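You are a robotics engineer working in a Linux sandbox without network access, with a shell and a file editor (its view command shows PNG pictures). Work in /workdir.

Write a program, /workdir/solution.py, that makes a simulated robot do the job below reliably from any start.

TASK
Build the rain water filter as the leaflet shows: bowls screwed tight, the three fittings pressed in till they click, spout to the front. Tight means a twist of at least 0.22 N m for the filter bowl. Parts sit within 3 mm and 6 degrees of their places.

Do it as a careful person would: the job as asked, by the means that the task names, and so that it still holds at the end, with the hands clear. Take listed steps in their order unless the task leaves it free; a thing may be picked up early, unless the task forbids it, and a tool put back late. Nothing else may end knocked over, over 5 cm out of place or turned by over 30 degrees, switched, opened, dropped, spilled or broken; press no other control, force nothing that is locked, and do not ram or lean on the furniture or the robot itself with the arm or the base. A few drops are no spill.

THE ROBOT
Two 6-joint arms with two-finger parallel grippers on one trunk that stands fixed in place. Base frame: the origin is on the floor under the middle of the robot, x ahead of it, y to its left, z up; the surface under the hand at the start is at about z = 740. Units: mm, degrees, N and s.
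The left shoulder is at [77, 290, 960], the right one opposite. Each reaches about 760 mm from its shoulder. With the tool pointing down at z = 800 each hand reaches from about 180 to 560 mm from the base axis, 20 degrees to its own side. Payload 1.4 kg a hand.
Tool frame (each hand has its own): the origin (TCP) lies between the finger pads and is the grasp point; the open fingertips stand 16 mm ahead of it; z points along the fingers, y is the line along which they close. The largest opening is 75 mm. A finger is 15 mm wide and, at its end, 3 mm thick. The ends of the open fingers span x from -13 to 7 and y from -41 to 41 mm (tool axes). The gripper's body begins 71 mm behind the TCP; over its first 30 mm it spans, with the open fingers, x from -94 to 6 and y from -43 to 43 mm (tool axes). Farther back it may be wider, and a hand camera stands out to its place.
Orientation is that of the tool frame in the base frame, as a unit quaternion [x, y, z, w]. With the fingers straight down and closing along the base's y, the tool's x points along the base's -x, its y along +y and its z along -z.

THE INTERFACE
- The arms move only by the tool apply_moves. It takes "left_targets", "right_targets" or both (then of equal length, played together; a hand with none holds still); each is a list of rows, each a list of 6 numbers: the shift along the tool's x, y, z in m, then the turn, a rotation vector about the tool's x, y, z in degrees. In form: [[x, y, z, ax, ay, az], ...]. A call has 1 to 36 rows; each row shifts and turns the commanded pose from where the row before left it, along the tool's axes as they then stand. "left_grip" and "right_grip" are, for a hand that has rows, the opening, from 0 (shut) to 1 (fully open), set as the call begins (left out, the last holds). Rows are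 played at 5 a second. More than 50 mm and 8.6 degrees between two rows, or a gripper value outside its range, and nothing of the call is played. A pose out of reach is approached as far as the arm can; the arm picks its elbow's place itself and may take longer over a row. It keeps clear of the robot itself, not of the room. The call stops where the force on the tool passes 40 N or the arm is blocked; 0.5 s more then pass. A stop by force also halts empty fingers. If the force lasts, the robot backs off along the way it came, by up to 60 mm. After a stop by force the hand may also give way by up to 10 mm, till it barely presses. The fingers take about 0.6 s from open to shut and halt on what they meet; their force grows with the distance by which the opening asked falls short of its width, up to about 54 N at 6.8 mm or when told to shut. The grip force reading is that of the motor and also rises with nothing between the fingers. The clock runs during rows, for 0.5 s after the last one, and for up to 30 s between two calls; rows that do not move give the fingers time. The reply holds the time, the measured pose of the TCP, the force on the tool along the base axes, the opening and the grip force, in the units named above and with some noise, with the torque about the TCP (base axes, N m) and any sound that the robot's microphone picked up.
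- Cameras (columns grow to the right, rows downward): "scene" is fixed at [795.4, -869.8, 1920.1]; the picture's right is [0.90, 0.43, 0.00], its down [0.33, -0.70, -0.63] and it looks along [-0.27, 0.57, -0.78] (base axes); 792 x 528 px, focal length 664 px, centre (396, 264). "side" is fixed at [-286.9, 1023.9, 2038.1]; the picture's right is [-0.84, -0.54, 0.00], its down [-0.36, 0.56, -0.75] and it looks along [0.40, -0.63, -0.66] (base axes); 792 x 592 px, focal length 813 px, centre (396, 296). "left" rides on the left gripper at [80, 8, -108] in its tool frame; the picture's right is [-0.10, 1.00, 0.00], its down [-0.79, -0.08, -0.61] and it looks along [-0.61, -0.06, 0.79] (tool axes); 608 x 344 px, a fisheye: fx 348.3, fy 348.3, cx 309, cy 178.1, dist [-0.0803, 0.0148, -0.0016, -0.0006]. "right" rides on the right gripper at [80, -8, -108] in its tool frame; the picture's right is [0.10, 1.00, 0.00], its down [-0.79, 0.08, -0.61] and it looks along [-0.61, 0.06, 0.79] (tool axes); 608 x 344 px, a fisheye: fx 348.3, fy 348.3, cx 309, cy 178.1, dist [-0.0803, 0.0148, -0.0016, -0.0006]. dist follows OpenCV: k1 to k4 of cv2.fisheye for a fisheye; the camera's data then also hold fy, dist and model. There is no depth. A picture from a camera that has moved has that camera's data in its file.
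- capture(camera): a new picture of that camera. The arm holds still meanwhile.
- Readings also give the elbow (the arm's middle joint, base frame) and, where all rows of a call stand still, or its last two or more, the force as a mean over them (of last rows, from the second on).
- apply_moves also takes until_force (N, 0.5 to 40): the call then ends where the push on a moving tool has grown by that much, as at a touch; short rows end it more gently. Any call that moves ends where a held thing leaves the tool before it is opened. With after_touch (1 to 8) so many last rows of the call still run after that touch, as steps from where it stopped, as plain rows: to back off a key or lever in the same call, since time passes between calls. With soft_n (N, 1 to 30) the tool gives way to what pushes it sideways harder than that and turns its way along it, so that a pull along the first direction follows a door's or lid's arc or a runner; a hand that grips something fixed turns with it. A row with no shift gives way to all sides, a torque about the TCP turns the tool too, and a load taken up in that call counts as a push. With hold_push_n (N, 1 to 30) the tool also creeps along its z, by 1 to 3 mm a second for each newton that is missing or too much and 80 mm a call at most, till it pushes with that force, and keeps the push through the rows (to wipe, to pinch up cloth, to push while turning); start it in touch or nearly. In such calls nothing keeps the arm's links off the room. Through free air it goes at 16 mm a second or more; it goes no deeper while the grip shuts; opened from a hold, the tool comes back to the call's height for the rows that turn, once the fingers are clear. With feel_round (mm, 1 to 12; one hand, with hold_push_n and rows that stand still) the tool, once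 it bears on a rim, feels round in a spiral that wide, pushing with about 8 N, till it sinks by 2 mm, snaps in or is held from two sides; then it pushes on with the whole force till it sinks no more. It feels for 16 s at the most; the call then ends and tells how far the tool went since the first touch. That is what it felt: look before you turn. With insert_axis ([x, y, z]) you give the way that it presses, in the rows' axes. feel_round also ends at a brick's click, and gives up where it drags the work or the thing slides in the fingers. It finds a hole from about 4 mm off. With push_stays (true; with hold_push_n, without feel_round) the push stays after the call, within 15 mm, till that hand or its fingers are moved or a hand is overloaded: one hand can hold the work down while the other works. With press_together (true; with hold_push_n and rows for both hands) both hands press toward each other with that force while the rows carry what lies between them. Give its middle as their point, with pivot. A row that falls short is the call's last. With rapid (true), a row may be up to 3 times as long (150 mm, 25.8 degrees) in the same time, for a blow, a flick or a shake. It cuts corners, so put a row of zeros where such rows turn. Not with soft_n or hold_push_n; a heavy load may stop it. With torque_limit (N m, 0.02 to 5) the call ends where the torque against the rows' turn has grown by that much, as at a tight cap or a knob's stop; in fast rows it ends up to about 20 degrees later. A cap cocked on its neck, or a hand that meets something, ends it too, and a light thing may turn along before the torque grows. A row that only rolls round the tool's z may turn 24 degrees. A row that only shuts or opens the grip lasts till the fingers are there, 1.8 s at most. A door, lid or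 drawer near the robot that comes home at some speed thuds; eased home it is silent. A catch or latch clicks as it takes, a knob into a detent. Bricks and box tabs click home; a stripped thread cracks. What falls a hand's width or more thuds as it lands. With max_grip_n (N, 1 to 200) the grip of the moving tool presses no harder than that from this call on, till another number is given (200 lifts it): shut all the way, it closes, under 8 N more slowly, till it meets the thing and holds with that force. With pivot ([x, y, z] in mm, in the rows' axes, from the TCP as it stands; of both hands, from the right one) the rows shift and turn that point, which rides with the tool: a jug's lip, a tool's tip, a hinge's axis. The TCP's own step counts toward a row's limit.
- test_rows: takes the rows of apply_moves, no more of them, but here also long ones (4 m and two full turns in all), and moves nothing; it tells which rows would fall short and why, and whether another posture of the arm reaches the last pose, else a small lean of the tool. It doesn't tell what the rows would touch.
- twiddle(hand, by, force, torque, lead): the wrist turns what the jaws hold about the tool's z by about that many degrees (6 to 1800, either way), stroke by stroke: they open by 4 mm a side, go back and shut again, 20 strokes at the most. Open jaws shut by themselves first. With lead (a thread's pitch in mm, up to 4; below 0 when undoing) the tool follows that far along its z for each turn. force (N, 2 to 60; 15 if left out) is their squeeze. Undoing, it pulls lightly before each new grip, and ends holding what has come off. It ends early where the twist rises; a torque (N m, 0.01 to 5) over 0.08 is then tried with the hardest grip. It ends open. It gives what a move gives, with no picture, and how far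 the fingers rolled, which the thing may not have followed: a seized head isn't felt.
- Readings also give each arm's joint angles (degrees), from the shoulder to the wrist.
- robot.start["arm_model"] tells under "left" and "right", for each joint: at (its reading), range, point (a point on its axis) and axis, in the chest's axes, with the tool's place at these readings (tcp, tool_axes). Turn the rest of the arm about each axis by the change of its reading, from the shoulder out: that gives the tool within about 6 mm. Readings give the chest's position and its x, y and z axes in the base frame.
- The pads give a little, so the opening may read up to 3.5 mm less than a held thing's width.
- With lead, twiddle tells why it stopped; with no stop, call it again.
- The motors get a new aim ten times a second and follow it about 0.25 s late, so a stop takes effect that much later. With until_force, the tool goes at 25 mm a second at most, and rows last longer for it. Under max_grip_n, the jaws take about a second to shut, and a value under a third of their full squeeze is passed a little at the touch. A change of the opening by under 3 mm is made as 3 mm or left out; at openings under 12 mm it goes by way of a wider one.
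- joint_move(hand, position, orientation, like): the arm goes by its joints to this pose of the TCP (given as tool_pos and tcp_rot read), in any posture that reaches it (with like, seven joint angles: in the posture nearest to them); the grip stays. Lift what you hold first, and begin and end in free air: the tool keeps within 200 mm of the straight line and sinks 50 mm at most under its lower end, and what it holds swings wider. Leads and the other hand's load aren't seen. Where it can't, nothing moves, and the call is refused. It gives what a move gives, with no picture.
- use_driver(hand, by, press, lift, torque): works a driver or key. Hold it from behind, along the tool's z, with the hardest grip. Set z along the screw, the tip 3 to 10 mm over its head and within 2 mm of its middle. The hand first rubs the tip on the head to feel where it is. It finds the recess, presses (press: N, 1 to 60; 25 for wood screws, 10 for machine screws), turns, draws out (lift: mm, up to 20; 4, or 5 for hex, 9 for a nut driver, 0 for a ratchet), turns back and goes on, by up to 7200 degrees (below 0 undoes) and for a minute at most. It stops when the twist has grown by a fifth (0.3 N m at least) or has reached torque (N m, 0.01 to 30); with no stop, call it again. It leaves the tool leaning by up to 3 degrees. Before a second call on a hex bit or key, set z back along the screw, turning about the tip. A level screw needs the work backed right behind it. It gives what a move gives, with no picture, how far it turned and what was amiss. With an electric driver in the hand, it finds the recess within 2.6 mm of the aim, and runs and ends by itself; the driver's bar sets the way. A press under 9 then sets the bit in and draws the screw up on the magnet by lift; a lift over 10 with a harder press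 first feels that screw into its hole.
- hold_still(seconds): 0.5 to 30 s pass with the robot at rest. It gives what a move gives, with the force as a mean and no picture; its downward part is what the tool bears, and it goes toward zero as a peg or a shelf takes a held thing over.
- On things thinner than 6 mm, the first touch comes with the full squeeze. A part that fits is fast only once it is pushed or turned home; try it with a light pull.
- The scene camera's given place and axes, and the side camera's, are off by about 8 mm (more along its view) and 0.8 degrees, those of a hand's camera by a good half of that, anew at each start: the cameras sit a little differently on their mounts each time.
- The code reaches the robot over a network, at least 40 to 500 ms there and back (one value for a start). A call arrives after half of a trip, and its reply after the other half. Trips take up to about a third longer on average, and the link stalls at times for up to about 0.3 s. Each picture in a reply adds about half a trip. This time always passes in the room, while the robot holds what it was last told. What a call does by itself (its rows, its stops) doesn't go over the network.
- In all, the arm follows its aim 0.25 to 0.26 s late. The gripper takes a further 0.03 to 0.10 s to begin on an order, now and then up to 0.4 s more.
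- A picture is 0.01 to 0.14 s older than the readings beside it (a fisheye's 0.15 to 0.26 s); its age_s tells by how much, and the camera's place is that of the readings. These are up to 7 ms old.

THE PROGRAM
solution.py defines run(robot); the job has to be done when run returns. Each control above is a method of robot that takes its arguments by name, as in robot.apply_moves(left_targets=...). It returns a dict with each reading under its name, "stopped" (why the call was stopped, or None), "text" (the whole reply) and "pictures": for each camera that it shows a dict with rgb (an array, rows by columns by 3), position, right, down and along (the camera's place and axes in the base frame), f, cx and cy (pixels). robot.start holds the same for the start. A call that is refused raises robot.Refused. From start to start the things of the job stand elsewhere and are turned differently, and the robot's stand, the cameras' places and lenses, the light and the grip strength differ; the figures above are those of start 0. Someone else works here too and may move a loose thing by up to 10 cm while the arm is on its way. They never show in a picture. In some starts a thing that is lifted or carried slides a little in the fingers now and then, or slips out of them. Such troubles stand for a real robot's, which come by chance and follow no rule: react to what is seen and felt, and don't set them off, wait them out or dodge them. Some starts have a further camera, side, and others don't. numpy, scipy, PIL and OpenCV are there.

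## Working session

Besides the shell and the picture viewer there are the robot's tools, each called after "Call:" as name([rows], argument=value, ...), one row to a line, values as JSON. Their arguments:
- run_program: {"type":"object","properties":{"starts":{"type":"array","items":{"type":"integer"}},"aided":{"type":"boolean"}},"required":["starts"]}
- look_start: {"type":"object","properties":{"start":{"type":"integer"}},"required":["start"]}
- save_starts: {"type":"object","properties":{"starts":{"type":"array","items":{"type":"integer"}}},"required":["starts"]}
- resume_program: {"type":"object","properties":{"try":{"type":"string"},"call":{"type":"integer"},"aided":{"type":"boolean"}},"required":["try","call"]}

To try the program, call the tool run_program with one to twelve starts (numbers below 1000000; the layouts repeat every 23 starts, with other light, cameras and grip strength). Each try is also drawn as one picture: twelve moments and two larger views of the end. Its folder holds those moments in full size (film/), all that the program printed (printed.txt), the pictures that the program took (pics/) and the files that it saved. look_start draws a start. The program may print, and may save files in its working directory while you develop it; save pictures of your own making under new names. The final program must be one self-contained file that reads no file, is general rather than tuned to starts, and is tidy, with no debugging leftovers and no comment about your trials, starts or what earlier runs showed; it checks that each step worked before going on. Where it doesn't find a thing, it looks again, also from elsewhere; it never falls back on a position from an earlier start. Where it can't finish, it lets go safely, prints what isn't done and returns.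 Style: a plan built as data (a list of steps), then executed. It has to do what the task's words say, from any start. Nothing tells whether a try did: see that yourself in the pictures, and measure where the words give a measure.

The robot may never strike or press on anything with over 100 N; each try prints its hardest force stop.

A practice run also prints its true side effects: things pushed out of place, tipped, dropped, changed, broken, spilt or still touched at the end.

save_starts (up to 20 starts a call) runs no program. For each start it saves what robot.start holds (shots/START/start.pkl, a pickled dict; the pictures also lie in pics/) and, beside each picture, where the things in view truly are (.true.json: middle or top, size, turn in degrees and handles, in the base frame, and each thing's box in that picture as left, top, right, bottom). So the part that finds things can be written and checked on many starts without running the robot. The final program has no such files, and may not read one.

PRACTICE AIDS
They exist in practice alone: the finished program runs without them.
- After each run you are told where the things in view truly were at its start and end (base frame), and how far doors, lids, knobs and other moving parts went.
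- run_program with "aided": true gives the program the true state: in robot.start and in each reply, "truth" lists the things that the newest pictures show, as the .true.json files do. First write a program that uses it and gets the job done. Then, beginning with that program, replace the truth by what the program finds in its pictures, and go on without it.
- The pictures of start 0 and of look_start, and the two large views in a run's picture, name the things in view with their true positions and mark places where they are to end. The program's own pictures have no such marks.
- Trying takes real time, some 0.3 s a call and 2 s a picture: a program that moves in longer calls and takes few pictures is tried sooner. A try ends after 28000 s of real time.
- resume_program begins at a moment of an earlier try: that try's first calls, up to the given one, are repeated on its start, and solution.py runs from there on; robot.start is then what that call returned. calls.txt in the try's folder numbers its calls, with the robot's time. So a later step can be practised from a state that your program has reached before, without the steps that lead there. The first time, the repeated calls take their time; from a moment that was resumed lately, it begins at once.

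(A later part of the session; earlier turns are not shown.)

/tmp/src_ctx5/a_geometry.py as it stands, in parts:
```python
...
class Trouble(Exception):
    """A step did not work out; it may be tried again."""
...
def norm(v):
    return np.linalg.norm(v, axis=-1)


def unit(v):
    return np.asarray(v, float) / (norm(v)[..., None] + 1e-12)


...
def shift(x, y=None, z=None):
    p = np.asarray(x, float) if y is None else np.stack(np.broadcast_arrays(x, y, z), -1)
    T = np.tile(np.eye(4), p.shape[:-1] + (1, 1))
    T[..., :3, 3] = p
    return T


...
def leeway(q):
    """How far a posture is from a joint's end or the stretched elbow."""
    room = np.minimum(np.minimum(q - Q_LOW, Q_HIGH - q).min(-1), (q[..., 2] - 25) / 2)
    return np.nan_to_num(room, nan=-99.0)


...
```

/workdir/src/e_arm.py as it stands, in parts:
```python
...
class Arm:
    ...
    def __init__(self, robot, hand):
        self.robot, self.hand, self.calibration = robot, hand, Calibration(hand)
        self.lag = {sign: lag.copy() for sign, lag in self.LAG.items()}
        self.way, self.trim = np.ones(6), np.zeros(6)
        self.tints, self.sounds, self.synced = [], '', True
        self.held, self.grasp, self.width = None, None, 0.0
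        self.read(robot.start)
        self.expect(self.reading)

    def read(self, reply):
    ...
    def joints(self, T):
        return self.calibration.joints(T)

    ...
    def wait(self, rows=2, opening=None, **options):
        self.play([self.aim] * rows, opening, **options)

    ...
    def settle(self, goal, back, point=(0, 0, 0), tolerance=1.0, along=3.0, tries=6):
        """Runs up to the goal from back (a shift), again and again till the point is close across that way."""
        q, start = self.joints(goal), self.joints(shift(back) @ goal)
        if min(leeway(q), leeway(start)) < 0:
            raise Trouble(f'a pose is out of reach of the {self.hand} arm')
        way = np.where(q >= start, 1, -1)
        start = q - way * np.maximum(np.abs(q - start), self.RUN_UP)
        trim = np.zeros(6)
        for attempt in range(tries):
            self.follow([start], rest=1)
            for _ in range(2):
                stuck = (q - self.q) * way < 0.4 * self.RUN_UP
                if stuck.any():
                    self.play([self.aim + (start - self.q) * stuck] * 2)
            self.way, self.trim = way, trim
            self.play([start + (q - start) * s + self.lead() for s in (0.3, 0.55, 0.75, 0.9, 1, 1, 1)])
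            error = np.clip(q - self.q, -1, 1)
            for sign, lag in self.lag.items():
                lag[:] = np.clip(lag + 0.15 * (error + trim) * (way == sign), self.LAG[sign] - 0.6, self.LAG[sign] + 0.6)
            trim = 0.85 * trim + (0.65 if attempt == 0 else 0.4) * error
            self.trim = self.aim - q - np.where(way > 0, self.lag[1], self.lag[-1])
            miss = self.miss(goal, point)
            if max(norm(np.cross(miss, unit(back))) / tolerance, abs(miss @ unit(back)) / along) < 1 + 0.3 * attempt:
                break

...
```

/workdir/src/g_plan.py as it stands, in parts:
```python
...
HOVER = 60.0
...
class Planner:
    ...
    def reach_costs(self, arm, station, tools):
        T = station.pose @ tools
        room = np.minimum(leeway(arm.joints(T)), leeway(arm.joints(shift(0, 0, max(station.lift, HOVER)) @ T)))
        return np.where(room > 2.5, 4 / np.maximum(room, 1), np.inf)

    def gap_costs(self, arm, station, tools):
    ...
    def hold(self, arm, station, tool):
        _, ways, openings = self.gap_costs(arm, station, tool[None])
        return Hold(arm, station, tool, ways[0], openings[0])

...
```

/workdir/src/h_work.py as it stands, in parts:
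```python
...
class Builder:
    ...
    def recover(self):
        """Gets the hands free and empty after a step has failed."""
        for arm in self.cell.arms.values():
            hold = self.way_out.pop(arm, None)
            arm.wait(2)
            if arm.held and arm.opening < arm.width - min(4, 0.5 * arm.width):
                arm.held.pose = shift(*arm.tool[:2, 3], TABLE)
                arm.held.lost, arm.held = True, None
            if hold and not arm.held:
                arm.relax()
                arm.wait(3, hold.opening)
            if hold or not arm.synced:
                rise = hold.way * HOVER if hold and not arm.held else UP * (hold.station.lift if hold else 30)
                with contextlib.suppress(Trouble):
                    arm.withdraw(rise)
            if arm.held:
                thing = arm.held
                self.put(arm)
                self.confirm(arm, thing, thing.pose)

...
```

```bash
cd /workdir; grep -h "settle" runs/02[3-6]_*/out.txt | cut -c1-200 | head -30; cat src/d_vision.py | sed -n 1,344p
```

```text
  95  261    settle [[-0.7,0.2,-2.3],[1.2,-0.3,-2.4],[0.8,1.0,1.0],[-0.9,0.5,2.5]] F [-2.3,-2.2,2.3]
 729 1810    settle [[-1.7,1.1,-5.8],[0.3,-0.8,2.5]] F [1.7,0.6,2.7]
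 358  802    settle [[2.2,-2.9,-4.0],[-1.5,-0.6,-2.3]] F [-1.0,-1.2,1.8]
  59  169    settle [[0.9,0.3,2.9],[1.4,0.4,2.5],[0.2,-0.4,2.6],[-1.2,0.2,2.6],[-0.9,-1.5,2.5]] F [1.7,-0.5,5.1]
 477 1186    settle [[-1.3,-0.6,-2.7]] F [0.2,-0.8,2.3]
 659 1718    settle [[-3.4,-2.4,-3.6],[0.1,1.7,1.2],[1.3,1.1,2.5],[0.9,0.9,2.2]] F [1.6,0.4,2.6]
 103  290    settle [[0.9,-2.0,2.8],[0.0,-0.5,2.7],[-1.4,-2.1,2.5],[-2.3,-1.8,2.6],[-1.8,-0.9,2.6]] F [0.3,-2.6,9.2]
 742 1968    settle [[15.1,-4.8,34.7],[16.3,-5.3,32.7],[16.9,-5.5,31.2],[15.9,-5.8,29.9],[15.5,-5.9,28.6],[16.3,-6.1,27.9]] F [-5.9,5.9,17.5]
 794 2119    settle [[5.2,0.7,19.9],[3.4,-1.2,19.9],[5.8,0.4,20.1],[4.5,-1.9,20.3],[5.7,-1.4,20.3],[5.3,-0.9,21.4]] F [-10.5,7.9,16.5]
  71  186    settle [[1.0,0.4,2.4],[-0.5,-0.3,2.0],[0.5,-0.8,2.1],[0.4,-2.1,1.9]] F [0.7,-1.3,5.7]
 103  250    settle [[1.5,0.5,3.1],[-0.0,-0.4,2.7],[-1.0,-1.9,2.8],[1.0,0.0,2.7],[1.4,-1.5,2.7]] F [0.4,-0.2,6.6]
 351  817    settle [[-1.3,-0.6,-2.9]] F [0.5,-1.1,2.3]
 499 1162    settle [[3.5,5.1,18.4],[2.3,4.2,19.3],[1.2,1.8,19.3],[2.9,2.1,19.8],[3.5,2.1,19.8],[3.8,1.9,19.9]] F [-1.2,5.8,20.0]
 681 1569    settle [[4.5,4.5,16.4],[5.0,-0.7,17.5],[2.2,3.2,16.5],[8.2,2.9,14.1],[0.9,2.3,12.3],[0.7,1.6,12.1]] F [-2.1,6.4,17.6]


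# ---------------------------------------------------------------- pictures

def lead(a, b):
    return (a - b) / (a + b + 0.03)


def hue(r, g, b):
    return (r - g) / np.maximum(r - b, 0.02)


def oddness(r, g, b):
    """How much a pixel differs from those around it, as on a mirror."""
    grey = np.log(r + g + b + 0.2)
    around = cv2.medianBlur(np.clip(grey * 60 + 100, 0, 255).astype(np.uint8), 51) / 60 - 100 / 60
    return np.maximum(np.abs(grey - around), 1.5 * cv2.morphologyEx(grey, cv2.MORPH_GRADIENT, np.ones((2, 2))))


# How much a pixel has a colour, from its red, green and blue as shares of the table's.
COLOURS = {
    'blue': lambda r, g, b: ramp(lead(b, r), 0.32, 0.5),
    'grey': lambda r, g, b: ramp(lead(b, r), 0.5, 0.32) * ramp(g, 0.26, 0.52),
    'hole': lambda r, g, b: ramp(g, 0.58, 0.35),
    'dark': lambda r, g, b: ramp(np.maximum(r, b), 0.75, 0.45),
    'black': lambda r, g, b: ramp(np.maximum(r, b), 0.6, 0.36),
    'white': lambda r, g, b: ramp(lead(b, r), 0.02, 0.07) * ramp(lead(b, r), 0.3, 0.2) * ramp(g, 0.45, 0.75),
    'glass': lambda r, g, b: ramp(lead(b, r), 0.02, 0.07) * ramp(lead(b, r), 0.45, 0.3) * ramp(g, 0.3, 0.5),
    'red': lambda r, g, b: ramp(lead(r, g), 0.2, 0.33) * ramp(r, 0.2, 0.35),
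    'orange': lambda r, g, b: ramp(lead(r, b), 0.2, 0.4) * ramp(hue(r, g, b), 0.6, 0.48) * ramp(r, 0.55, 0.9),
    'brass': lambda r, g, b: ramp(lead(r, b), 0.14, 0.3) * ramp(hue(r, g, b), 0.38, 0.28) * ramp(r, 0.2, 0.4),
    'wood': lambda r, g, b: ramp(lead(r, b), 0.04, 0.34) * ramp(r, 0.15, 0.3),
    'chrome': lambda r, g, b: ramp(cv2.GaussianBlur(oddness(r, g, b), (0, 0), 1), 0.1, 0.25),
}


class Shot:
    """A picture with the pose of its camera."""

    def __init__(self, picture, pose, tints):
        self.lens, self.pose = Lens(picture), pose
        rgb = picture['rgb'].astype(np.float32)
        some = rgb[::3, ::3].reshape(-1, 3) + 1
        top = some.max(1)
        some = some[(top - some.min(1) < 0.4 * top) & (some[:, 0] > some[:, 2]) & (top > 75)]
        if len(some) < 100:
            raise Trouble('the picture shows no table')
        tints.append(np.median(some / some[:, 1:2], 0))
        tint = np.median(tints, 0)
        apart = norm(some / some[:, 1:2] - tint)
        self.raw = rgb / (tint * np.median(some[apart <= max(0.06, np.percentile(apart, 10)), 1])).astype(np.float32)
        self.soft = cv2.GaussianBlur(self.raw, (0, 0), 0.7)
        self.blind = np.zeros(rgb.shape[:2], np.uint8)
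        self.maps, self.covers = {}, {}

    def map(self, colour):
        if colour not in self.maps:
            self.maps[colour] = COLOURS[colour](*np.moveaxis(self.soft, 2, 0))
        return self.maps[colour]

    def pixels(self, points):
        return self.lens.project(apply(inv(self.pose), points))

    def sees(self, points, border=4):
        pixels = self.pixels(points)
        return self.lens.inside(pixels, border) & (pick(self.blind, pixels) == 0)

    def paint(self, canvas, piece, T, value, corner=(0, 0)):
        """Fills the piece's silhouette; T is its pose in the camera."""
        points = apply(T, piece.polygon(inv(T)[:3, 3]))
        if len(points) and points[:, 2].max() > 0:
            cv2.fillPoly(canvas, [np.round((self.lens.project(points) - corner) * 8).astype(np.int32)], value, shift=3)

    def hide(self, pieces, T):
        for piece in pieces:
            self.paint(self.blind, piece, T, 1)
        self.blind = cv2.dilate(self.blind, np.ones((5, 5), np.uint8))

    def cover(self, scenery):
        """For each pixel, the height and the colour of the known thing that it shows."""
        step = 4
        pixels = np.dstack(np.meshgrid(*[np.arange(1.5, n, step) for n in self.lens.size]))
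        rays = self.lens.rays(pixels.reshape(-1, 2))
        reach, colours = np.full(len(rays), 1e7), np.full(len(rays), 'table', 'U8')
        for pieces, T in scenery:
            key = (id(pieces), T.tobytes())
            if key not in self.covers:
                _, colour, distance = first_hit([(pieces, inv(self.pose) @ T)], rays)
                where = np.nonzero(distance < 1e7)[0]
                self.covers[key] = (where, colour[where], distance[where])
            where, colour, distance = self.covers[key]
            nearer = distance < reach[where]
            reach[where[nearer]], colours[where[nearer]] = distance[nearer], colour[nearer]
        heights = np.where(reach < 1e7, self.pose[2, 3] + reach * (rays @ self.pose[2, :3]), 0)
        return heights.reshape(pixels.shape[:2]), colours.reshape(pixels.shape[:2])

    def usable(self, colour, height, cover):
        """The pixels that tell whether something of this colour is at this height."""
        heights, colours = cover
        free = (colours == 'table') | ((heights < height) & np.isin(colours, ('wood', 'blue')) & (colours != colour))
        free = cv2.resize(free.astype(np.uint8), None, fx=4, fy=4, interpolation=cv2.INTER_NEAREST)
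        return (cv2.erode(free, np.ones((5, 5), np.uint8))[:len(self.blind), :self.blind.shape[1]] > self.blind).astype(np.float32)

    def step_along(self, colour, pixels, normals, radius, blind=True):
        """How far along each normal the colour ends, and whether such an end is there."""
        s = np.arange(-radius - 2.5, radius + 2.51, 0.5)
        line = pixels[:, None] + s[:, None] * normals[:, None]
        total = np.cumsum(sample(self.map(colour), line), 1)
        drop = (2 * total[:, 5:-5] - total[:, :-10] - total[:, 10:]) / 5
        if blind:
            hidden = np.cumsum(sample(self.blind, line), 1)
            drop[hidden[:, 10:] > hidden[:, :-10]] = 0
        s = s[5:-5] + 0.25
        best = np.argmax(drop * (1 - 0.4 * (s / (radius + 1)) ** 2), 1)
        offset, found = s[best], drop[np.arange(len(best)), best] > (0.2 if colour == 'wood' else 0.35)
        across = normals[:, None, ::-1] * (1, -1)
        for _ in range(2):
            line = pixels[:, None] + (offset[:, None] + np.arange(-3, 3.01, 0.5))[..., None] * normals[:, None]
            profile = sum(sample(self.raw, line + a * across) for a in (-1, 0, 1))
            outer = profile[:, -2:].mean(1)
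            contrast = profile[:, :2].mean(1) - outer
            share = np.einsum('nsk,nk->ns', profile - outer[:, None], contrast) / (norm(contrast) ** 2 + 1e-6)[:, None]
            offset = offset + np.clip(share[:, 2:-2].sum(1) * 0.5 - 2.25, -1.5, 1.5)
        return offset, found & (np.abs(offset) < radius + 1)

    def match(self, pieces, T, radius, others=(), wanted=None, blind=True, slack=0.001):
        """Pairs the borders of a thing at T (in the camera) with the picture's."""
        points, normals, inner, outer = self.lens.borders(pieces, T, others)
        pixels = self.lens.project(apply(T, points))
        flip = ~np.isin(inner, list(COLOURS)) & np.isin(outer, [p.colour for p in pieces])
        flip = (flip | (np.isin(inner, ('chrome', 'steel', 'white')) & (outer == 'blue'))) & (wanted is None)
        inner, normals = np.where(flip, outer, inner), np.where(flip[:, None], -normals, normals)
        use = np.isin(inner, list(COLOURS))
        if blind:
            use &= pick(self.blind, pixels) == 0
        if wanted:
            use &= wanted(points, inner, outer)
        found = np.zeros(len(points), bool)
        for colour in set(inner[use]):
            k = use & (inner == colour)
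            offset, found[k] = self.step_along(colour, pixels[k], normals[k], radius, blind)
            pixels[k] += offset[:, None] * normals[k]
        return Edges(self.lens, points[found], normals[found], pixels[found], int(use.sum()), slack)


@dataclass
class Edges:
    """Points of a thing, and where the picture has them across their borders; all may be off by slack pixels together."""
    lens: Lens
    points: np.ndarray
    normals: np.ndarray
    pixels: np.ndarray
    expected: int
    slack: float

    def errors(self, T):
        return np.sum((self.lens.project(apply(T, self.points)) - self.pixels) * self.normals, 1)

    def weighed(self, errors, scale):
        """The errors' weights, the covariance of the common offset, and what is left of the errors without it."""
        left = errors
        for widen in (3, 1.5, 1):
            weight = 0.25 / ((widen * scale) ** 2 + left ** 2)
            spread = np.linalg.inv(self.normals.T @ (self.normals * weight[:, None]) + np.eye(2) / self.slack ** 2)
            left = errors - self.normals @ spread @ self.normals.T @ (weight * errors)
        return weight, spread, left

    def agreeing(self, T):
        return int(np.sum(np.abs(self.weighed(self.errors(T), 0.7)[2]) < 1.2))

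    def equations(self, T, pivot, scale):
        """The normal equations for twisting the thing about the pivot; both poses are in the camera."""
        errors = self.errors(T)
        slope = np.transpose([(self.errors(shift(0.01 * axis) @ T) - errors) / 0.01 for axis in pivot[:3, :3].T])
        J = np.c_[slope, np.radians(np.cross(apply(inv(pivot) @ T, self.points), slope))]
        weight, spread, left = self.weighed(errors, scale)
        shared = J.T @ (self.normals * weight[:, None])
        return J.T @ (J * weight[:, None]) - shared @ spread @ shared.T, J.T @ (weight * left)


def align(views, pose, spread, radii, start=None, sense=1):
    """Moves a pose (whose errors have this covariance) till borders fit.

    Each view is a function of the pose, which gives the thing's and the pivot's poses in its camera, and a function
    that matches borders there; sense is -1 where the pose is the camera's. Returns the pose, the pictures' normal equations, the borders that agree and expected.
    """
    stiffness, best = np.linalg.inv(spread), pose if start is None else start
    for radius in radii:
        matches = [match(place(best)[0], radius) for place, match in views]
        for scale in (radius / 2, radius / 3, radius / 4):
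            parts = [m.equations(*place(best), max(scale, 0.5)) for m, (place, _) in zip(matches, views)]
            H, g = sum(p[0] for p in parts), sense * sum(p[1] for p in parts)
            step = -np.linalg.solve(H + stiffness, g + stiffness @ untwist(inv(pose) @ best))
            best, g = best @ twist(step), g + H @ step
    agreeing = sum(m.agreeing(place(best)[0]) for m, (place, _) in zip(matches, views))
    return best, H, g, agreeing, sum(m.expected for m in matches)


def spread_of(*sigmas):
    return np.diag(np.repeat(np.array(sigmas, float), 6 // len(sigmas)) ** 2)


def plan_view(shot, colour, height, xs, ys):
    """How much each point of a level plane shows this colour; nought where it is not in view."""
    points = np.stack(np.broadcast_arrays(xs[None], ys[:, None], height), -1)
    return sample(shot.map(colour), shot.pixels(points)) * shot.sees(points)


def find_manifold(shots):
    """The manifold's pose, roughly, from cameras that are only roughly known."""
    cell = 5.0
    xs, ys = np.arange(100, 1000, cell), np.arange(-800, 800, cell)
    blue = sum(plan_view(s, 'blue', TABLE + 25, xs, ys) for s in shots)
    u, v = np.meshgrid(np.arange(-130, 131, cell), np.arange(-270, 271, cell))
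    best = (0.0, None)
    for yaw in range(-20, 21, 4):
        x, y, _ = np.abs(np.moveaxis(apply(rz(-yaw), np.dstack([u, v, 0 * u])), -1, 0))
        shape = np.where((x < 45) & (y < 218), 1, np.where((x > 75) | (y > 235), -0.3, 0)).astype(np.float32)
        fit = cv2.matchTemplate(blue.astype(np.float32), shape, cv2.TM_CCORR) / np.sum(shape > 0) * (1 - abs(yaw) / 100)
        row, column = np.unravel_index(fit.argmax(), fit.shape)
        if fit.max() > max(best[0], 0.4):
            best = (fit.max(), shift(xs[column] + 130, ys[row] + 270, TABLE) @ rz(yaw))
    return best[1]


def aim_at_manifold(shot, body, pose):
    """The camera's pose, turned so that the manifold's body covers the picture's blue."""
    pad, size = 25, shot.lens.size // 4
    blue = cv2.resize((2 * shot.map('blue') - 1) * (shot.blind == 0), tuple(size), interpolation=cv2.INTER_AREA)
    rays = shot.lens.rays(np.dstack(np.meshgrid(*[np.arange(-pad, n + pad) * 4 + 1.5 for n in size])).reshape(-1, 2))
    best = (-np.inf, None)
    for roll in (-6, -3, 0, 3, 6):
        T = inv(pose) @ shot.pose @ rz(roll)
        covered = np.isfinite(body.hit(T[:3, 3], rays @ T[:3, :3].T)).reshape(size[::-1] + 2 * pad)
        fit = cv2.matchTemplate(covered.astype(np.float32), blue.astype(np.float32), cv2.TM_CCORR)
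        down, right = np.degrees((np.array(np.unravel_index(fit.argmax(), fit.shape)) - pad) * 4 / shot.lens.focal[0])
        if fit.max() > best[0]:
            best = (fit.max(), shot.pose @ rz(roll) @ ry(right) @ rx(-down))
    return best[1]


class Calibration:
    """Where an arm's tool and camera truly are, for given joint readings, learnt from pictures.

    The unknowns are a shift and lean of the arm's foot, the joints' offsets and the twist of the camera's mount.
    """
    PRIOR = np.array([25, 25, 15, 0.6, 1.5, 3, 1, 1, 3, 2, 3, 3, 3, 6, 0.4, 0.4, 0.4])
    PLAY = np.array([-0.19, -0.07, -0.03, -0.05, -0.08, -0.05])
    SCATTER = spread_of(0.6, 0.12)
    MIDDLE = shift(450, 0, 800)

    def __init__(self, hand):
        self.hand, self.values, self.spread = hand, np.zeros(17), np.diag(self.PRIOR ** 2)
        self.sightings, self.finger_sightings = [], []

    def foot(self, values):
        return self.MIDDLE @ twist(np.r_[values[:5], 0]) @ inv(self.MIDDLE)

    def mount(self, values=None):
        return nominal_mount(self.hand) @ twist((self.values if values is None else values)[11:])

    def tool(self, q, values=None):
        values = self.values if values is None else values
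        return self.foot(values) @ forward(self.hand, q + values[5:11])

    def joints(self, T):
        return inverse(self.hand, inv(self.foot(self.values)) @ T) - self.values[5:11]

    def handle(self, q, values=None):
        """A frame near the tool that is fixed to the camera."""
        return self.tool(q, values) @ self.mount(values) @ inv(nominal_mount(self.hand))

    def slopes(self, q, poses):
        """How far the handles lie from the poses, and how that changes with the unknowns."""
        def apart(values):
            T = inv(poses) @ self.handle(q, values)
            return np.c_[T[:, :3, 3], Rotation.from_matrix(T[:, :3, :3]).as_rotvec(degrees=True)]
        now = apart(self.values)
        return now, np.stack([(apart(self.values + d) - now) / 0.01 for d in 0.01 * np.eye(17)], -1)

    @staticmethod
    def loosened(H, g, scatter):
        keep = np.linalg.inv(np.eye(6) + H @ scatter)
        return keep @ H, keep @ g

    def solve(self):
        for _ in range(2):
            H, g = np.diag(self.PRIOR ** -2.0), self.values / self.PRIOR ** 2
            for mount, Hk, gk in self.finger_sightings:
                H[11:, 11:] += Hk
                g[11:] += gk + Hk @ untwist(inv(mount) @ self.mount())
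            if self.sightings:
                q, poses, Hs, gs = (np.array(a) for a in zip(*self.sightings))
                apart, J = self.slopes(q, poses)
                pull = gs + np.einsum('nij,nj->ni', Hs, apart)
                misfit = np.einsum('ni,nij,nj->n', pull, np.linalg.inv(Hs + 1e-3 * np.eye(6)), pull)
                trust = 1 / (1 + misfit / max(15, 3 * np.median(misfit)))
                H += np.einsum('n,nia,nij,njb->ab', trust, J, Hs, J, optimize=True)
                g += np.einsum('n,nia,ni->a', trust, J, pull)
            self.spread = np.linalg.inv(H)
            self.values = self.values - self.spread @ g

    def learn_mount(self, shot, opening):
        """Fits the camera's mount to the fingers in its picture."""
        fingers = gripper_pieces(opening)
        view = (lambda mount: (inv(mount), np.eye(4)),
                lambda T, radius: shot.match(fingers, T, radius, wanted=lambda p, *_: p[:, 2] > -54, blind=False))
        mount, H, g, agreeing, expected = align([view], nominal_mount(self.hand), spread_of(*self.PRIOR[11:]),
                                                (25, 16, 10, 6, 3, 2), self.mount(), -1)
        if agreeing > 0.5 * expected:
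            self.finger_sightings.append((mount, *self.loosened(H, g, spread_of(0.3, 0.1))))
            self.solve()

    def camera(self, q, sighting=None):
        """The camera's pose, with what its own picture says about it."""
        handle = self.handle(q)
        if sighting:
            _, pose, H, g = sighting
            handle = handle @ twist(-self.SCATTER @ (g + H @ untwist(inv(pose) @ handle)))
        return handle @ nominal_mount(self.hand)

    def learn(self, shot, q, manifold, others=()):
        """Fits the camera's pose to the manifold in its picture; returns the sighting, if there is one."""
        def wanted(points, inner, outer):
            return np.where(inner == 'blue', (points[:, 2] > 5) & (points[:, 2] < DECK + 0.1) & (outer == 'table'),
                            (inner == 'hole') | (outer == 'blue'))

        def match(T, radius):
            camera = manifold.pose @ inv(T)
            return shot.match(manifold.pieces, T, radius, [(p, inv(camera) @ at) for p, at in others], wanted)

        mount, handle = nominal_mount(self.hand), self.handle(q)
        J = self.slopes(q[None], handle[None])[1][0]
        spread = J @ self.spread @ J.T + self.SCATTER
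        doubt = math.sqrt(np.trace(spread[:3, :3])) + 4 * math.sqrt(np.trace(spread[3:, 3:]))
        start = aim_at_manifold(shot, manifold.pieces[0], manifold.pose) @ inv(mount) if doubt > 12 else handle
        view = (lambda P: (inv(P @ mount) @ manifold.pose, inv(mount)), match)
        radii = (20, 14, 9, 6, 3, 2) if doubt > 12 else (10, 6, 3, 2) if doubt > 4 else (6, 3, 2)
        handle, H, g, agreeing, expected = align([view], handle, 4 * spread, radii, start, -1)
        if agreeing < max(30, 0.55 * expected):
            return None
        self.sightings.append((q, handle, *self.loosened(H, g, self.SCATTER)))
        self.solve()
        return self.sightings[-1]
```

```bash
cd /workdir; python3 - <<'E'
import re
def sub(f,a,b):
    s=open(f).read(); assert s.count(a)==1,(f,a,s.count(a)); open(f,'w').write(s.replace(a,b))
sub('src/e_arm.py',"""        self.tints, self.sounds, self.synced = [], '', True
""","""        self.tints, self.sounds, self.snags, self.synced = [], '', [], True
""")
sub('src/e_arm.py',"""            if max(norm(np.cross(miss, unit(back)))""","""            if attempt and norm(miss) > 10:
                raise Trouble(f'something is in the way of the {self.hand} arm')
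            if max(norm(np.cross(miss, unit(back)))""")
sub('src/g_plan.py',"""        room = np.minimum(leeway(arm.joints(T)), leeway(arm.joints(shift(0, 0, max(station.lift, HOVER)) @ T)))
        return np.where(room > 2.5, 4 / np.maximum(room, 1), np.inf)
""","""        q = arm.joints(T)
        room = np.minimum(leeway(q), leeway(arm.joints(shift(0, 0, max(station.lift, HOVER)) @ T)))
        snags = sum(np.abs(q - snag).max(-1) < 14 for snag in arm.snags)
        return np.where(room > 2.5, 4 / np.maximum(room, 1) + 2 * snags, np.inf)
""")
sub('src/h_work.py',"""            hold = self.way_out.pop(arm, None)
            arm.wait(2)
""","""            hold = self.way_out.pop(arm, None)
            arm.snags += [arm.joints(hold.station.pose @ hold.tool)] if hold else []
            arm.wait(2)
""")
E
./mk.sh dev/x_log.py; cat src/a_geometry.py src/dz_search.py
```

```text
"""Builds the rain water filter: seals, cartridges, bowls, then the three fittings.

Lengths are in mm and angles in degrees. A pose is a 4 x 4 matrix; most helpers also take stacks of them.
"""
import contextlib
import functools
import itertools
import math
from dataclasses import dataclass

import cv2
import numpy as np
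from scipy.spatial import ConvexHull
from scipy.spatial.transform import Rotation

TABLE = 740.0
UP = np.array([0.0, 0.0, 1.0])


class Trouble(Exception):
    """A step did not work out; it may be tried again."""


# ---------------------------------------------------------------- geometry

def norm(v):
    return np.linalg.norm(v, axis=-1)


def unit(v):
    return np.asarray(v, float) / (norm(v)[..., None] + 1e-12)


def wrap(angle):
    return (angle + 180) % 360 - 180


def shift(x, y=None, z=None):
    p = np.asarray(x, float) if y is None else np.stack(np.broadcast_arrays(x, y, z), -1)
    T = np.tile(np.eye(4), p.shape[:-1] + (1, 1))
    T[..., :3, 3] = p
    return T


def turn(axis, angle):
    a = np.radians(angle)
    i, j = (axis + 1) % 3, (axis + 2) % 3
    T = np.tile(np.eye(4), a.shape + (1, 1))
    T[..., i, i] = T[..., j, j] = np.cos(a)
    T[..., j, i] = np.sin(a)
    T[..., i, j] = -np.sin(a)
    return T


def rx(angle):
    return turn(0, angle)


def ry(angle):
    return turn(1, angle)


def rz(angle):
    return turn(2, angle)


def inv(T):
    out = np.array(T, float)
    out[..., :3, :3] = np.swapaxes(T[..., :3, :3], -1, -2)
    out[..., :3, 3] = -np.einsum('...ij,...j->...i', out[..., :3, :3], T[..., :3, 3])
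    return out


def apply(T, points):
    points = np.asarray(points, float)
    if points.ndim == 1:
        return T[..., :3, :3] @ points + T[..., :3, 3]
    return points @ np.swapaxes(T[..., :3, :3], -1, -2) + T[..., None, :3, 3]


def twist(x):
    """The pose for a shift and a rotation vector."""
    T = np.eye(4)
    T[:3, :3] = cv2.Rodrigues(np.radians(np.asarray(x[3:6], float)))[0]
    T[:3, 3] = x[:3]
    return T


def untwist(T):
    return np.r_[T[:3, 3], Rotation.from_matrix(T[:3, :3]).as_rotvec(degrees=True)]


def blend(A, B, share):
    return A @ twist(untwist(inv(A) @ B) * share)


def angle_between(a, b):
    return np.degrees(np.arccos(np.clip(np.sum(unit(a) * unit(b), -1), -1, 1)))


def heading(v):
    return np.degrees(np.arctan2(v[..., 1], v[..., 0]))


def frame(origin, z, x=(1.0, 0.0, 0.0)):
    """The pose at origin with this z axis and its x axis as near to x as can be."""
    z = unit(z)
    y = np.cross(z, x)
    y = unit(y if norm(y) > 1e-6 else np.cross(z, (0.0, 0.6, 0.8)))
    T = shift(origin)
    T[:3, :3] = np.c_[np.cross(y, z), y, z]
    return T


def grid(*axes):
    return [a.ravel() for a in np.meshgrid(*axes, indexing='ij')]


# ---------------------------------------------------------------- kinematics

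SIDE = {'left': 1.0, 'right': -1.0}
Q_LOW = np.array([-148.0, -88, 2, -88, 2, -118])
Q_HIGH = np.array([173.0, 118, 175, 88, 178, 118])
DOWN = ry(180.0)
WRIST = np.array([-44.0, 0.0, -166.3])


def links(hand, q):
    """The frames of the six joints and of the tool."""
    s = SIDE[hand]
    q = np.moveaxis(np.asarray(q, float), -1, 0)
    out = [shift(60, 300 * s, 960) @ rz(-s * q[0])]
    for move in (shift(20, 0, 0) @ ry(q[1]), shift(0, 0, 264) @ ry(q[2] - 90), shift(245, 0, 60) @ ry(q[3] - 90),
                 shift(0, 0, -74) @ rx(s * (q[4] - 90)), rz(s * q[5]), shift(WRIST) @ DOWN):
        out.append(out[-1] @ move)
    return out


def forward(hand, q):
    return links(hand, q)[-1]


def jacobian(hand, q):
    """The tool's shift (mm) and turn (rad) in the base axes for a radian of each joint."""
    s, L = SIDE[hand], np.array(links(hand, q))
    axes = L[np.arange(6), :3, [2, 1, 1, 1, 0, 2]] * np.array([-s, 1, 1, 1, s, s])[:, None]
    return np.vstack([np.cross(axes, L[6, :3, 3] - L[:6, :3, 3]).T, axes.T])


def inverse(hand, T):
    """The joint angles for tool poses; not a number where they are out of reach."""
    s = SIDE[hand]
    w = apply(T, WRIST) - (60, 300 * s, 960)
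    swing = heading(w)
    M = rz(-swing) @ T @ DOWN
    pitch = np.arctan2(M[..., 0, 2], M[..., 2, 2])
    r = norm(w[..., :2]) - 20 + 74 * np.sin(pitch)
    z = w[..., 2] + 74 * np.cos(pitch)
    upper, fore = 264.0, math.hypot(245, 60)
    c = (r * r + z * z - upper ** 2 - fore ** 2) / (2 * upper * fore)
    bend = np.arccos(np.where(np.abs(c) <= 1, c, np.nan))
    shoulder = np.degrees(np.arctan2(r, z) - np.arctan2(fore * np.sin(bend), upper + fore * np.cos(bend)))
    elbow = np.degrees(bend + math.atan2(60, 245))
    return np.stack([-s * swing, shoulder, elbow, wrap(np.degrees(pitch) + 180 - shoulder - elbow),
                     90 - s * np.degrees(np.arcsin(np.clip(M[..., 1, 2], -1, 1))),
                     s * np.degrees(np.arctan2(M[..., 1, 0], M[..., 1, 1]))], -1)


def leeway(q):
    """How far a posture is from a joint's end or the stretched elbow."""
    room = np.minimum(np.minimum(q - Q_LOW, Q_HIGH - q).min(-1), (q[..., 2] - 25) / 2)
    return np.nan_to_num(room, nan=-99.0)


def tool_pose(point, azimuth, tilt):
    """Fingers closing level, pointing down and by tilt towards the azimuth."""
    return shift(point) @ rz(azimuth) @ ry(-np.asarray(tilt, float)) @ DOWN


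# ---------------------------------------------------------------- finding things

CELL = 3.0


class Search:
    """Looks for things in a rectangle of the table, in level slices through what the pictures show."""

    def __init__(self, shots, low, high):
        self.shots = shots
        self.xs, self.ys = (np.arange(a, b, CELL) for a, b in zip(low, high))
        self.projections = {}

    def projection(self, height):
        if height not in self.projections:
            points = np.stack(np.broadcast_arrays(self.xs[None], self.ys[:, None], height), -1).astype(np.float32)
            self.projections = {height: []}
            for shot in self.shots:
                coarse = apply(inv(shot.pose), cv2.resize(points, None, fx=0.25, fy=0.25, interpolation=cv2.INTER_AREA))
                weight = np.clip(300 / norm(coarse), 0, 1.5) ** 2 * (norm(coarse) < 750)
                fine = cv2.resize(np.dstack([shot.lens.project(coarse), weight]).astype(np.float32), points.shape[1::-1])
                self.projections[height].append((fine[..., :2].copy(), fine[..., 2]))
        return self.projections[height]

    def slice(self, colour, height, covers):
        """How well the pictures agree that each place at this height has the colour."""
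        total, weights = 0.0, 0.12
        for shot, cover, (pixels, weight) in zip(self.shots, covers, self.projection(height)):
            usable = shot.usable(colour, height, cover)
            total = total + weight * cv2.remap(shot.map(colour) * usable, pixels, None, cv2.INTER_LINEAR)
            weights = weights + weight * cv2.remap(usable, pixels, None, cv2.INTER_LINEAR)
        return (total / weights) ** 2

    def peaks(self, kind, pose, heights, slices):
        """The places, with how well they fit, where the slices look like the sections of a thing turned like this."""
        half = int(kind.radius / CELL) + 4
        offsets = np.dstack(np.meshgrid(*2 * [np.arange(-half, half + 1) * CELL]))
        fit, shares = 0, 0
        for height in heights:
            points = apply(inv(pose), np.dstack([offsets, np.full(offsets.shape[:2], height)]))
            for colour, section in sections(kind, points).items():
                around = cv2.dilate(section, np.ones((5, 5))) - section
                shape = section / section.sum() - around / around.sum()
                share = 0.5 if colour == 'chrome' else 1
                fit = fit + share * cv2.filter2D(slices(colour, height), -1, shape, borderType=cv2.BORDER_CONSTANT)
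                shares += share
        fit = fit / shares
        rows, columns = np.nonzero((fit == cv2.dilate(fit, np.ones((9, 9)))) & (fit > max(0.08, fit.max() / 3)))
        return [(fit[r, c], shift(self.xs[c], self.ys[r], 0) @ pose) for r, c in zip(rows, columns)]

    def guesses(self, kind, rests, scenery, count):
        """For each rest, the poses that fit the slices best."""
        covers = [shot.cover(scenery) for shot in self.shots]
        slices = functools.cache(lambda colour, height: self.slice(colour, height, covers))
        chosen = []
        for turned, on, heights in rests:
            symmetric = kind.round and abs(turned[2, 2]) > 0.999
            yaws = [0.0] if symmetric else np.arange(-45, 46, 3.0) if kind.radius > 90 else np.arange(0, 360, 10.0)
            peaks = [peak for yaw in yaws
                     for peak in self.peaks(kind, rz(yaw) @ kind.resting(turned, on), np.add(heights, TABLE + on), slices)]
            enough = len(chosen) + count
            for fit, pose in sorted(peaks, key=lambda peak: -peak[0])[:200]:
                if len(chosen) < enough and not any(alike(kind, pose, other, 12, 22) for _, other in chosen):
                    chosen.append((fit, pose))
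        best = max([fit for fit, _ in chosen], default=0)
        return [(fit, pose) for fit, pose in chosen if fit > 0.45 * best]

    def find(self, kind, scenery, count=1, rests=None, lean=3.0, hints=()):
        """The best fits for so many things of a kind; fewer where the pictures show no more."""
        fits = []
        for fit, pose in self.guesses(kind, rests or kind.rests, scenery, 2 * count + 2) + [(0.2, hint) for hint in hints]:
            views = best_views(kind, pose, self.shots)
            radii, tilt, slides = ((7, 4, 2.5, 2.5), lean, [0]) if kind.radius < 70 else ((10, 7, 4, 2.5, 2.5), 1.5, range(-44, 45, 22))
            for start in pose @ shift(0, slides, 0) if views else ():
                fits.append((fit, fit_thing(kind, start, level_spread(kind, start, 5, 2, tilt, 10), views, scenery, radii)))
        found = []
        for _, fit in sorted(fits, key=lambda pair: -pair[0] - pair[1].share):
            if fit.share > 0.33 and len(found) < count and not any(alike(kind, fit.pose, f.pose, 40, 360) for f in found):
                found.append(fit)
        return found


def sections(kind, points):
    """For each colour that can be told, which of the points lie in a piece of it."""
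    out = {}
    for piece in kind.pieces:
        low, high = piece.points.min(0) - 0.5, piece.points.max(0) + 0.5
        inside = ((points > low) & (points < high)).all(-1)
        inside[inside] = (points[inside] @ piece.normals.T + piece.offsets).max(-1, initial=-1) < 0.5
        if piece.colour in COLOURS and inside.any():
            out[piece.colour] = np.maximum(out.get(piece.colour, 0), inside.astype(np.float32))
    return out


def apart(kind, a, b):
    """The distance and the angle between two poses of a thing."""
    angle = angle_between(a[..., :3, 2], b[..., :3, 2])
    if not kind.round:
        angle = np.maximum(angle, angle_between(a[..., :3, 0], b[..., :3, 0]))
    return norm(apply(a, kind.middle) - apply(b, kind.middle)), angle


def alike(kind, a, b, distance, angle):
    far, turned = apart(kind, a, b)
    return far < distance and turned < angle


def spread_about(pose, pivot, *sigmas):
    """The covariance, in a thing's own axes, of errors along and about the axes of another frame."""
    T = inv(pose) @ pivot
    A = np.kron(np.eye(2), T[:3, :3])
    A[:3, 3:] = np.radians(np.cross(T[:3, 3], T[:3, :3].T).T)
    return A @ spread_of(*sigmas) @ A.T


def level_spread(kind, pose, sideways, upward, lean, turn):
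    return spread_about(pose, shift(apply(pose, kind.middle)), sideways, sideways, upward, lean, lean, turn)


@dataclass
class Fit:
    pose: np.ndarray
    spread: np.ndarray
    agreeing: int
    expected: int

    @property
    def share(self):
        return self.agreeing / (self.expected + 8)


def fit_thing(kind, pose, spread, shots, scenery, radii=(7, 4, 2.5, 2.5), slack=0.9):
    """Fits a thing's borders to those in the pictures, from a pose whose errors have this covariance."""
    def view(shot):
        camera = inv(shot.pose)
        others = [(pieces, camera @ T) for pieces, T in scenery]
        scale = shot.lens.focal[0] / norm(apply(camera @ pose, kind.middle))
        return (lambda P: (camera @ P, camera @ P),
                lambda T, radius: shot.match(kind.pieces, T, max(2.5, radius * min(scale, 2.5)), others, slack=slack * scale))
    best, H, _, agreeing, expected = align([view(shot) for shot in shots], pose, spread, radii)
    return Fit(best, np.linalg.inv(H + np.linalg.inv(spread)), agreeing, expected)


def best_views(kind, pose, shots, count=4):
    """The pictures that show a thing largest, from different sides."""
    points, middle = apply(pose, kind.skin[::4]), apply(pose, kind.middle)
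    eyes = np.array([shot.pose[:3, 3] for shot in shots]) - middle
    worth = np.array([shot.sees(points).mean() for shot in shots]) ** 2 / norm(eyes)
    chosen = []
    while len(chosen) < count and worth.max() > 1e-4:
        chosen.append(shots[worth.argmax()])
        worth = worth * np.clip(angle_between(eyes, eyes[worth.argmax()]) / 30, 0.3, 1) * (worth < worth.max())
    return chosen
```

Call:
run_program(starts=[17,18,19,20,21,22], aided=true)

```text
start 17: the program ran to its end; ended at 2131 s after 887 calls; force stops 0; side effects: none; picture: runs/029_start17/film.png
truly, at the start (base frame, mm): rubber seal middle [335.0, 202.0, 759.0], turned -81.0 degrees; pleated cartridge middle [661.0, 193.0, 781.0], turned 86.0 degrees; rubber seal middle [348.0, 113.0, 759.0], turned -81.0 degrees; carbon cartridge middle [394.0, 397.0, 781.0], turned -59.0 degrees; rubber seal middle [361.0, 24.0, 759.0], turned -81.0 degrees; resin cartridge middle [640.0, 5.0, 781.0], turned 120.0 degrees; filter bowl middle [623.0, -364.0, 768.0], turned 141.0 degrees; filter bowl middle [608.0, -464.0, 789.0], turned -93.0 degrees; filter bowl middle [496.0, -349.0, 789.0], turned -79.0 degrees; hose tail middle [421.0, -479.0, 750.0], turned 79.0 degrees; pressure gauge middle [427.0, -47.0, 760.0], turned -103.0 degrees; outlet spout middle [443.0, -269.0, 748.0], turned 129.0 degrees; seal rest middle [348.0, 113.0, 748.0], turned -81.0 degrees; fittings holder middle [370.0, -210.0, 751.0], turned -90.0 degrees
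truly, at the end (base frame, mm): rubber seal middle [540.0, 45.0, 775.0], turned 128.0 degrees; pleated cartridge middle [540.0, 44.0, 813.0], turned 78.0 degrees; rubber seal middle [539.0, -50.0, 775.0], turned -85.0 degrees; carbon cartridge middle [539.0, -50.0, 813.0], turned -179.0 degrees; rubber seal middle [540.0, -144.0, 775.0], turned -180.0 degrees; resin cartridge middle [540.0, -146.0, 813.0], turned 108.0 degrees; filter bowl middle [540.0, -145.0, 827.0], turned -101.0 degrees; filter bowl middle [540.0, -50.0, 827.0], turned -103.0 degrees; filter bowl middle [540.0, 45.0, 827.0], turned -95.0 degrees; hose tail middle [540.0, 157.0, 798.0], turned -157.0 degrees; pressure gauge middle [540.0, 110.0, 794.0], turned -33.0 degrees; outlet spout middle [519.0, -218.0, 800.0], turned -91.0 degrees; fittings holder middle [370.0, -210.0, 751.0], turned -90.0 degrees; seal rest middle [349.0, 116.0, 748.0], turned -81.0 degrees

start 18: the program ran to its end; ended at 2106 s after 948 calls; force stops 0; side effects: none; picture: runs/029_start18/film.png
truly, at the start (base frame, mm): rubber seal middle [420.0, 208.0, 759.0], turned -87.0 degrees; pleated cartridge middle [693.0, 340.0, 781.0], turned 172.0 degrees; rubber seal middle [425.0, 118.0, 759.0], turned -87.0 degrees; carbon cartridge middle [456.0, 302.0, 781.0], turned 130.0 degrees; rubber seal middle [430.0, 28.0, 759.0], turned -87.0 degrees; resin cartridge middle [345.0, 114.0, 781.0], turned 12.0 degrees; filter bowl middle [724.0, -279.0, 768.0], turned -122.0 degrees; filter bowl middle [554.0, -376.0, 789.0], turned -54.0 degrees; filter bowl middle [472.0, -280.0, 789.0], turned -97.0 degrees; hose tail middle [328.0, -105.0, 750.0], turned -84.0 degrees; pressure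 gauge middle [388.0, -485.0, 760.0], turned -137.0 degrees; outlet spout middle [312.0, -216.0, 748.0], turned 80.0 degrees; seal rest middle [425.0, 118.0, 748.0], turned -87.0 degrees; fittings holder middle [370.0, -160.0, 751.0], turned -90.0 degrees
truly, at the end (base frame, mm): rubber seal middle [539.0, 95.0, 775.0], turned -2.0 degrees; pleated cartridge middle [540.0, 94.0, 813.0], turned 145.0 degrees; rubber seal middle [540.0, 0.0, 775.0], turned -79.0 degrees; carbon cartridge middle [540.0, 0.0, 813.0], turned 85.0 degrees; rubber seal middle [540.0, -95.0, 775.0], turned -111.0 degrees; resin cartridge middle [540.0, -94.0, 813.0], turned -23.0 degrees; filter bowl middle [540.0, -95.0, 827.0], turned -115.0 degrees; filter bowl middle [540.0, 95.0, 827.0], turned -55.0 degrees; filter bowl middle [540.0, 0.0, 827.0], turned -117.0 degrees; hose tail middle [540.0, 207.0, 798.0], turned 69.0 degrees; pressure gauge middle [540.0, 160.0, 794.0], turned 123.0 degrees; outlet spout middle [519.0, -168.0, 800.0], turned -91.0 degrees; fittings holder middle [380.0, -170.0, 751.0], turned -91.0 degrees

start 19: the program ran to its end; ended at 1757 s after 784 calls; force stops 0; side effects: none; picture: runs/029_start19/film.png
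truly, at the start (base frame, mm): rubber seal middle [299.0, 40.0, 759.0], turned -86.0 degrees; pleated cartridge middle [329.0, 244.0, 781.0], turned 171.0 degrees; rubber seal middle [305.0, -50.0, 759.0], turned -86.0 degrees; carbon cartridge middle [435.0, 183.0, 781.0], turned -6.0 degrees; rubber seal middle [312.0, -140.0, 759.0], turned -86.0 degrees; resin cartridge middle [531.0, 137.0, 781.0], turned 171.0 degrees; filter bowl middle [610.0, -424.0, 789.0], turned -74.0 degrees; filter bowl middle [463.0, -563.0, 768.0], turned 155.0 degrees; filter bowl middle [421.0, -436.0, 768.0], turned 83.0 degrees; hose tail middle [592.0, -116.0, 750.0], turned -108.0 degrees; pressure gauge middle [367.0, -287.0, 760.0], turned -50.0 degrees; outlet spout middle [244.0, -435.0, 748.0], turned -108.0 degrees; fittings holder middle [320.0, -310.0, 751.0], turned -90.0 degrees; seal rest middle [305.0, -50.0, 748.0], turned -86.0 degrees; leaflet middle [743.0, -128.0, 873.0], turned -92.0 degrees
truly, at the end (base frame, mm): rubber seal middle [490.0, -245.0, 775.0], turned 9.0 degrees; pleated cartridge middle [490.0, -56.0, 813.0], turned -152.0 degrees; rubber seal middle [489.0, -150.0, 775.0], turned 25.0 degrees; carbon cartridge middle [490.0, -150.0, 813.0], turned -36.0 degrees; rubber seal middle [490.0, -54.0, 775.0], turned -163.0 degrees; resin cartridge middle [490.0, -246.0, 813.0], turned 118.0 degrees; filter bowl middle [490.0, -55.0, 827.0], turned -81.0 degrees; filter bowl middle [490.0, -245.0, 827.0], turned -101.0 degrees; filter bowl middle [490.0, -150.0, 827.0], turned -157.0 degrees; hose tail middle [490.0, 57.0, 798.0], turned -177.0 degrees; pressure gauge middle [490.0, 10.0, 794.0], turned 32.0 degrees; outlet spout middle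 [469.0, -318.0, 800.0], turned -90.0 degrees; fittings holder middle [320.0, -310.0, 751.0], turned -90.0 degrees

start 20: the program ran to its end; ended at 2193 s after 892 calls; force stops 0; side effects: none; picture: runs/029_start20/film.png
truly, at the start (base frame, mm): rubber seal middle [283.0, 223.0, 759.0], turned -95.0 degrees; pleated cartridge middle [391.0, 273.0, 781.0], turned -79.0 degrees; rubber seal middle [275.0, 133.0, 759.0], turned -95.0 degrees; carbon cartridge middle [386.0, 339.0, 781.0], turned -142.0 degrees; rubber seal middle [267.0, 43.0, 759.0], turned -95.0 degrees; resin cartridge middle [368.0, 462.0, 781.0], turned -100.0 degrees; filter bowl middle [584.0, -276.0, 768.0], turned -88.0 degrees; filter bowl middle [602.0, -405.0, 789.0], turned -54.0 degrees; filter bowl middle [496.0, -340.0, 789.0], turned -73.0 degrees; hose tail middle [380.0, 222.0, 750.0], turned 69.0 degrees; pressure gauge middle [254.0, -364.0, 760.0], turned -156.0 degrees; outlet spout middle [267.0, -244.0, 748.0], turned -71.0 degrees; fittings holder middle [320.0, -160.0, 751.0], turned -90.0 degrees; seal rest middle [275.0, 133.0, 748.0], turned -95.0 degrees; leaflet middle [694.0, 21.0, 873.0], turned -84.0 degrees
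truly, at the end (base frame, mm): rubber seal middle [490.0, 95.0, 775.0], turned -22.0 degrees; pleated cartridge middle [489.0, 95.0, 813.0], turned -102.0 degrees; rubber seal middle [490.0, 0.0, 775.0], turned -167.0 degrees; carbon cartridge middle [491.0, 0.0, 813.0], turned -137.0 degrees; rubber seal middle [490.0, -96.0, 775.0], turned 22.0 degrees; resin cartridge middle [490.0, -95.0, 813.0], turned 148.0 degrees; filter bowl middle [490.0, -95.0, 827.0], turned -116.0 degrees; filter bowl middle [490.0, 0.0, 827.0], turned -64.0 degrees; filter bowl middle [490.0, 95.0, 827.0], turned -75.0 degrees; hose tail middle [490.0, 207.0, 798.0], turned -167.0 degrees; pressure gauge middle [490.0, 160.0, 794.0], turned -161.0 degrees; outlet spout middle [469.0, -168.0, 800.0], turned -89.0 degrees; fittings holder middle [320.0, -160.0, 751.0], turned -90.0 degrees; seal rest middle [274.0, 132.0, 748.0], turned -95.0 degrees

start 21: the program ran to its end; ended at 2067 s after 838 calls; force stops 1, the hardest at 40 N; side effects: fb spout is still touched; picture: runs/029_start21/film.png
truly, at the start (base frame, mm): rubber seal middle [365.0, 104.0, 759.0], turned -79.0 degrees; pleated cartridge middle [516.0, 104.0, 781.0], turned -49.0 degrees; rubber seal middle [382.0, 16.0, 759.0], turned -79.0 degrees; carbon cartridge middle [457.0, 337.0, 781.0], turned -32.0 degrees; rubber seal middle [399.0, -73.0, 759.0], turned -79.0 degrees; resin cartridge middle [486.0, -19.0, 781.0], turned 48.0 degrees; filter bowl middle [660.0, -358.0, 768.0], turned 100.0 degrees; filter bowl middle [613.0, -523.0, 789.0], turned -105.0 degrees; filter bowl middle [515.0, -413.0, 789.0], turned -112.0 degrees; hose tail middle [472.0, -228.0, 750.0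], turned -77.0 degrees; pressure gauge middle [447.0, -498.0, 760.0], turned -66.0 degrees; outlet spout middle [382.0, -333.0, 776.0], turned 136.0 degrees; seal rest middle [382.0, 16.0, 748.0], turned -79.0 degrees; fittings holder middle [404.0, -281.0, 751.0], turned -95.0 degrees
truly, at the end (base frame, mm): rubber seal middle [589.0, -100.0, 775.0], turned -97.0 degrees; pleated cartridge middle [590.0, -6.0, 813.0], turned -48.0 degrees; rubber seal middle [590.0, -4.0, 775.0], turned -81.0 degrees; carbon cartridge middle [590.0, -100.0, 813.0], turned -118.0 degrees; rubber seal middle [590.0, -195.0, 775.0], turned -75.0 degrees; resin cartridge middle [590.0, -195.0, 813.0], turned 26.0 degrees; filter bowl middle [590.0, -195.0, 827.0], turned -177.0 degrees; filter bowl middle [590.0, -100.0, 827.0], turned -119.0 degrees; filter bowl middle [590.0, -5.0, 827.0], turned -126.0 degrees; hose tail middle [590.0, 107.0, 798.0], turned -160.0 degrees; pressure gauge middle [590.0, 60.0, 794.0], turned -70.0 degrees; outlet spout middle [395.0, -326.0, 777.0], turned -111.0 degrees; fittings holder middle [404.0, -281.0, 751.0], turned -95.0 degrees; seal rest middle [379.0, 14.0, 748.0], turned -80.0 degrees

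start 22: the program ran to its end; ended at 2055 s after 889 calls; force stops 0; side effects: none; picture: runs/029_start22/film.png
truly, at the start (base frame, mm): rubber seal middle [368.0, 245.0, 759.0], turned -79.0 degrees; pleated cartridge middle [492.0, 21.0, 781.0], turned -26.0 degrees; rubber seal middle [385.0, 157.0, 759.0], turned -79.0 degrees; carbon cartridge middle [494.0, 261.0, 781.0], turned 33.0 degrees; rubber seal middle [401.0, 68.0, 759.0], turned -79.0 degrees; resin cartridge middle [618.0, 313.0, 781.0], turned 173.0 degrees; filter bowl middle [636.0, -270.0, 789.0], turned -97.0 degrees; filter bowl middle [544.0, -421.0, 789.0], turned -72.0 degrees; filter bowl middle [502.0, -298.0, 768.0], turned -174.0 degrees; hose tail middle [473.0, -55.0, 750.0], turned -111.0 degrees; pressure gauge middle [481.0, 102.0, 760.0], turned 124.0 degrees; outlet spout middle [354.0, -236.0, 775.0], turned -33.0 degrees; seal rest middle [385.0, 157.0, 748.0], turned -79.0 degrees; fittings holder middle [369.0, -153.0, 751.0], turned -93.0 degrees
truly, at the end (base frame, mm): rubber seal middle [589.0, 1.0, 775.0], turned -135.0 degrees; pleated cartridge middle [590.0, 95.0, 813.0], turned -15.0 degrees; rubber seal middle [590.0, 96.0, 775.0], turned -134.0 degrees; carbon cartridge middle [589.0, 0.0, 813.0], turned 15.0 degrees; rubber seal middle [589.0, -94.0, 775.0], turned -93.0 degrees; resin cartridge middle [590.0, -96.0, 813.0], turned 163.0 degrees; filter bowl middle [590.0, 0.0, 827.0], turned -96.0 degrees; filter bowl middle [590.0, 95.0, 827.0], turned -80.0 degrees; filter bowl middle [590.0, -95.0, 827.0], turned 169.0 degrees; hose tail middle [590.0, 207.0, 798.0], turned 128.0 degrees; pressure gauge middle [590.0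, 160.0, 794.0], turned 74.0 degrees; outlet spout middle [569.0, -168.0, 800.0], turned -90.0 degrees; seal rest middle [385.0, 156.0, 748.0], turned -79.0 degrees; fittings holder middle [369.0, -153.0, 751.0], turned -93.0 degrees
```

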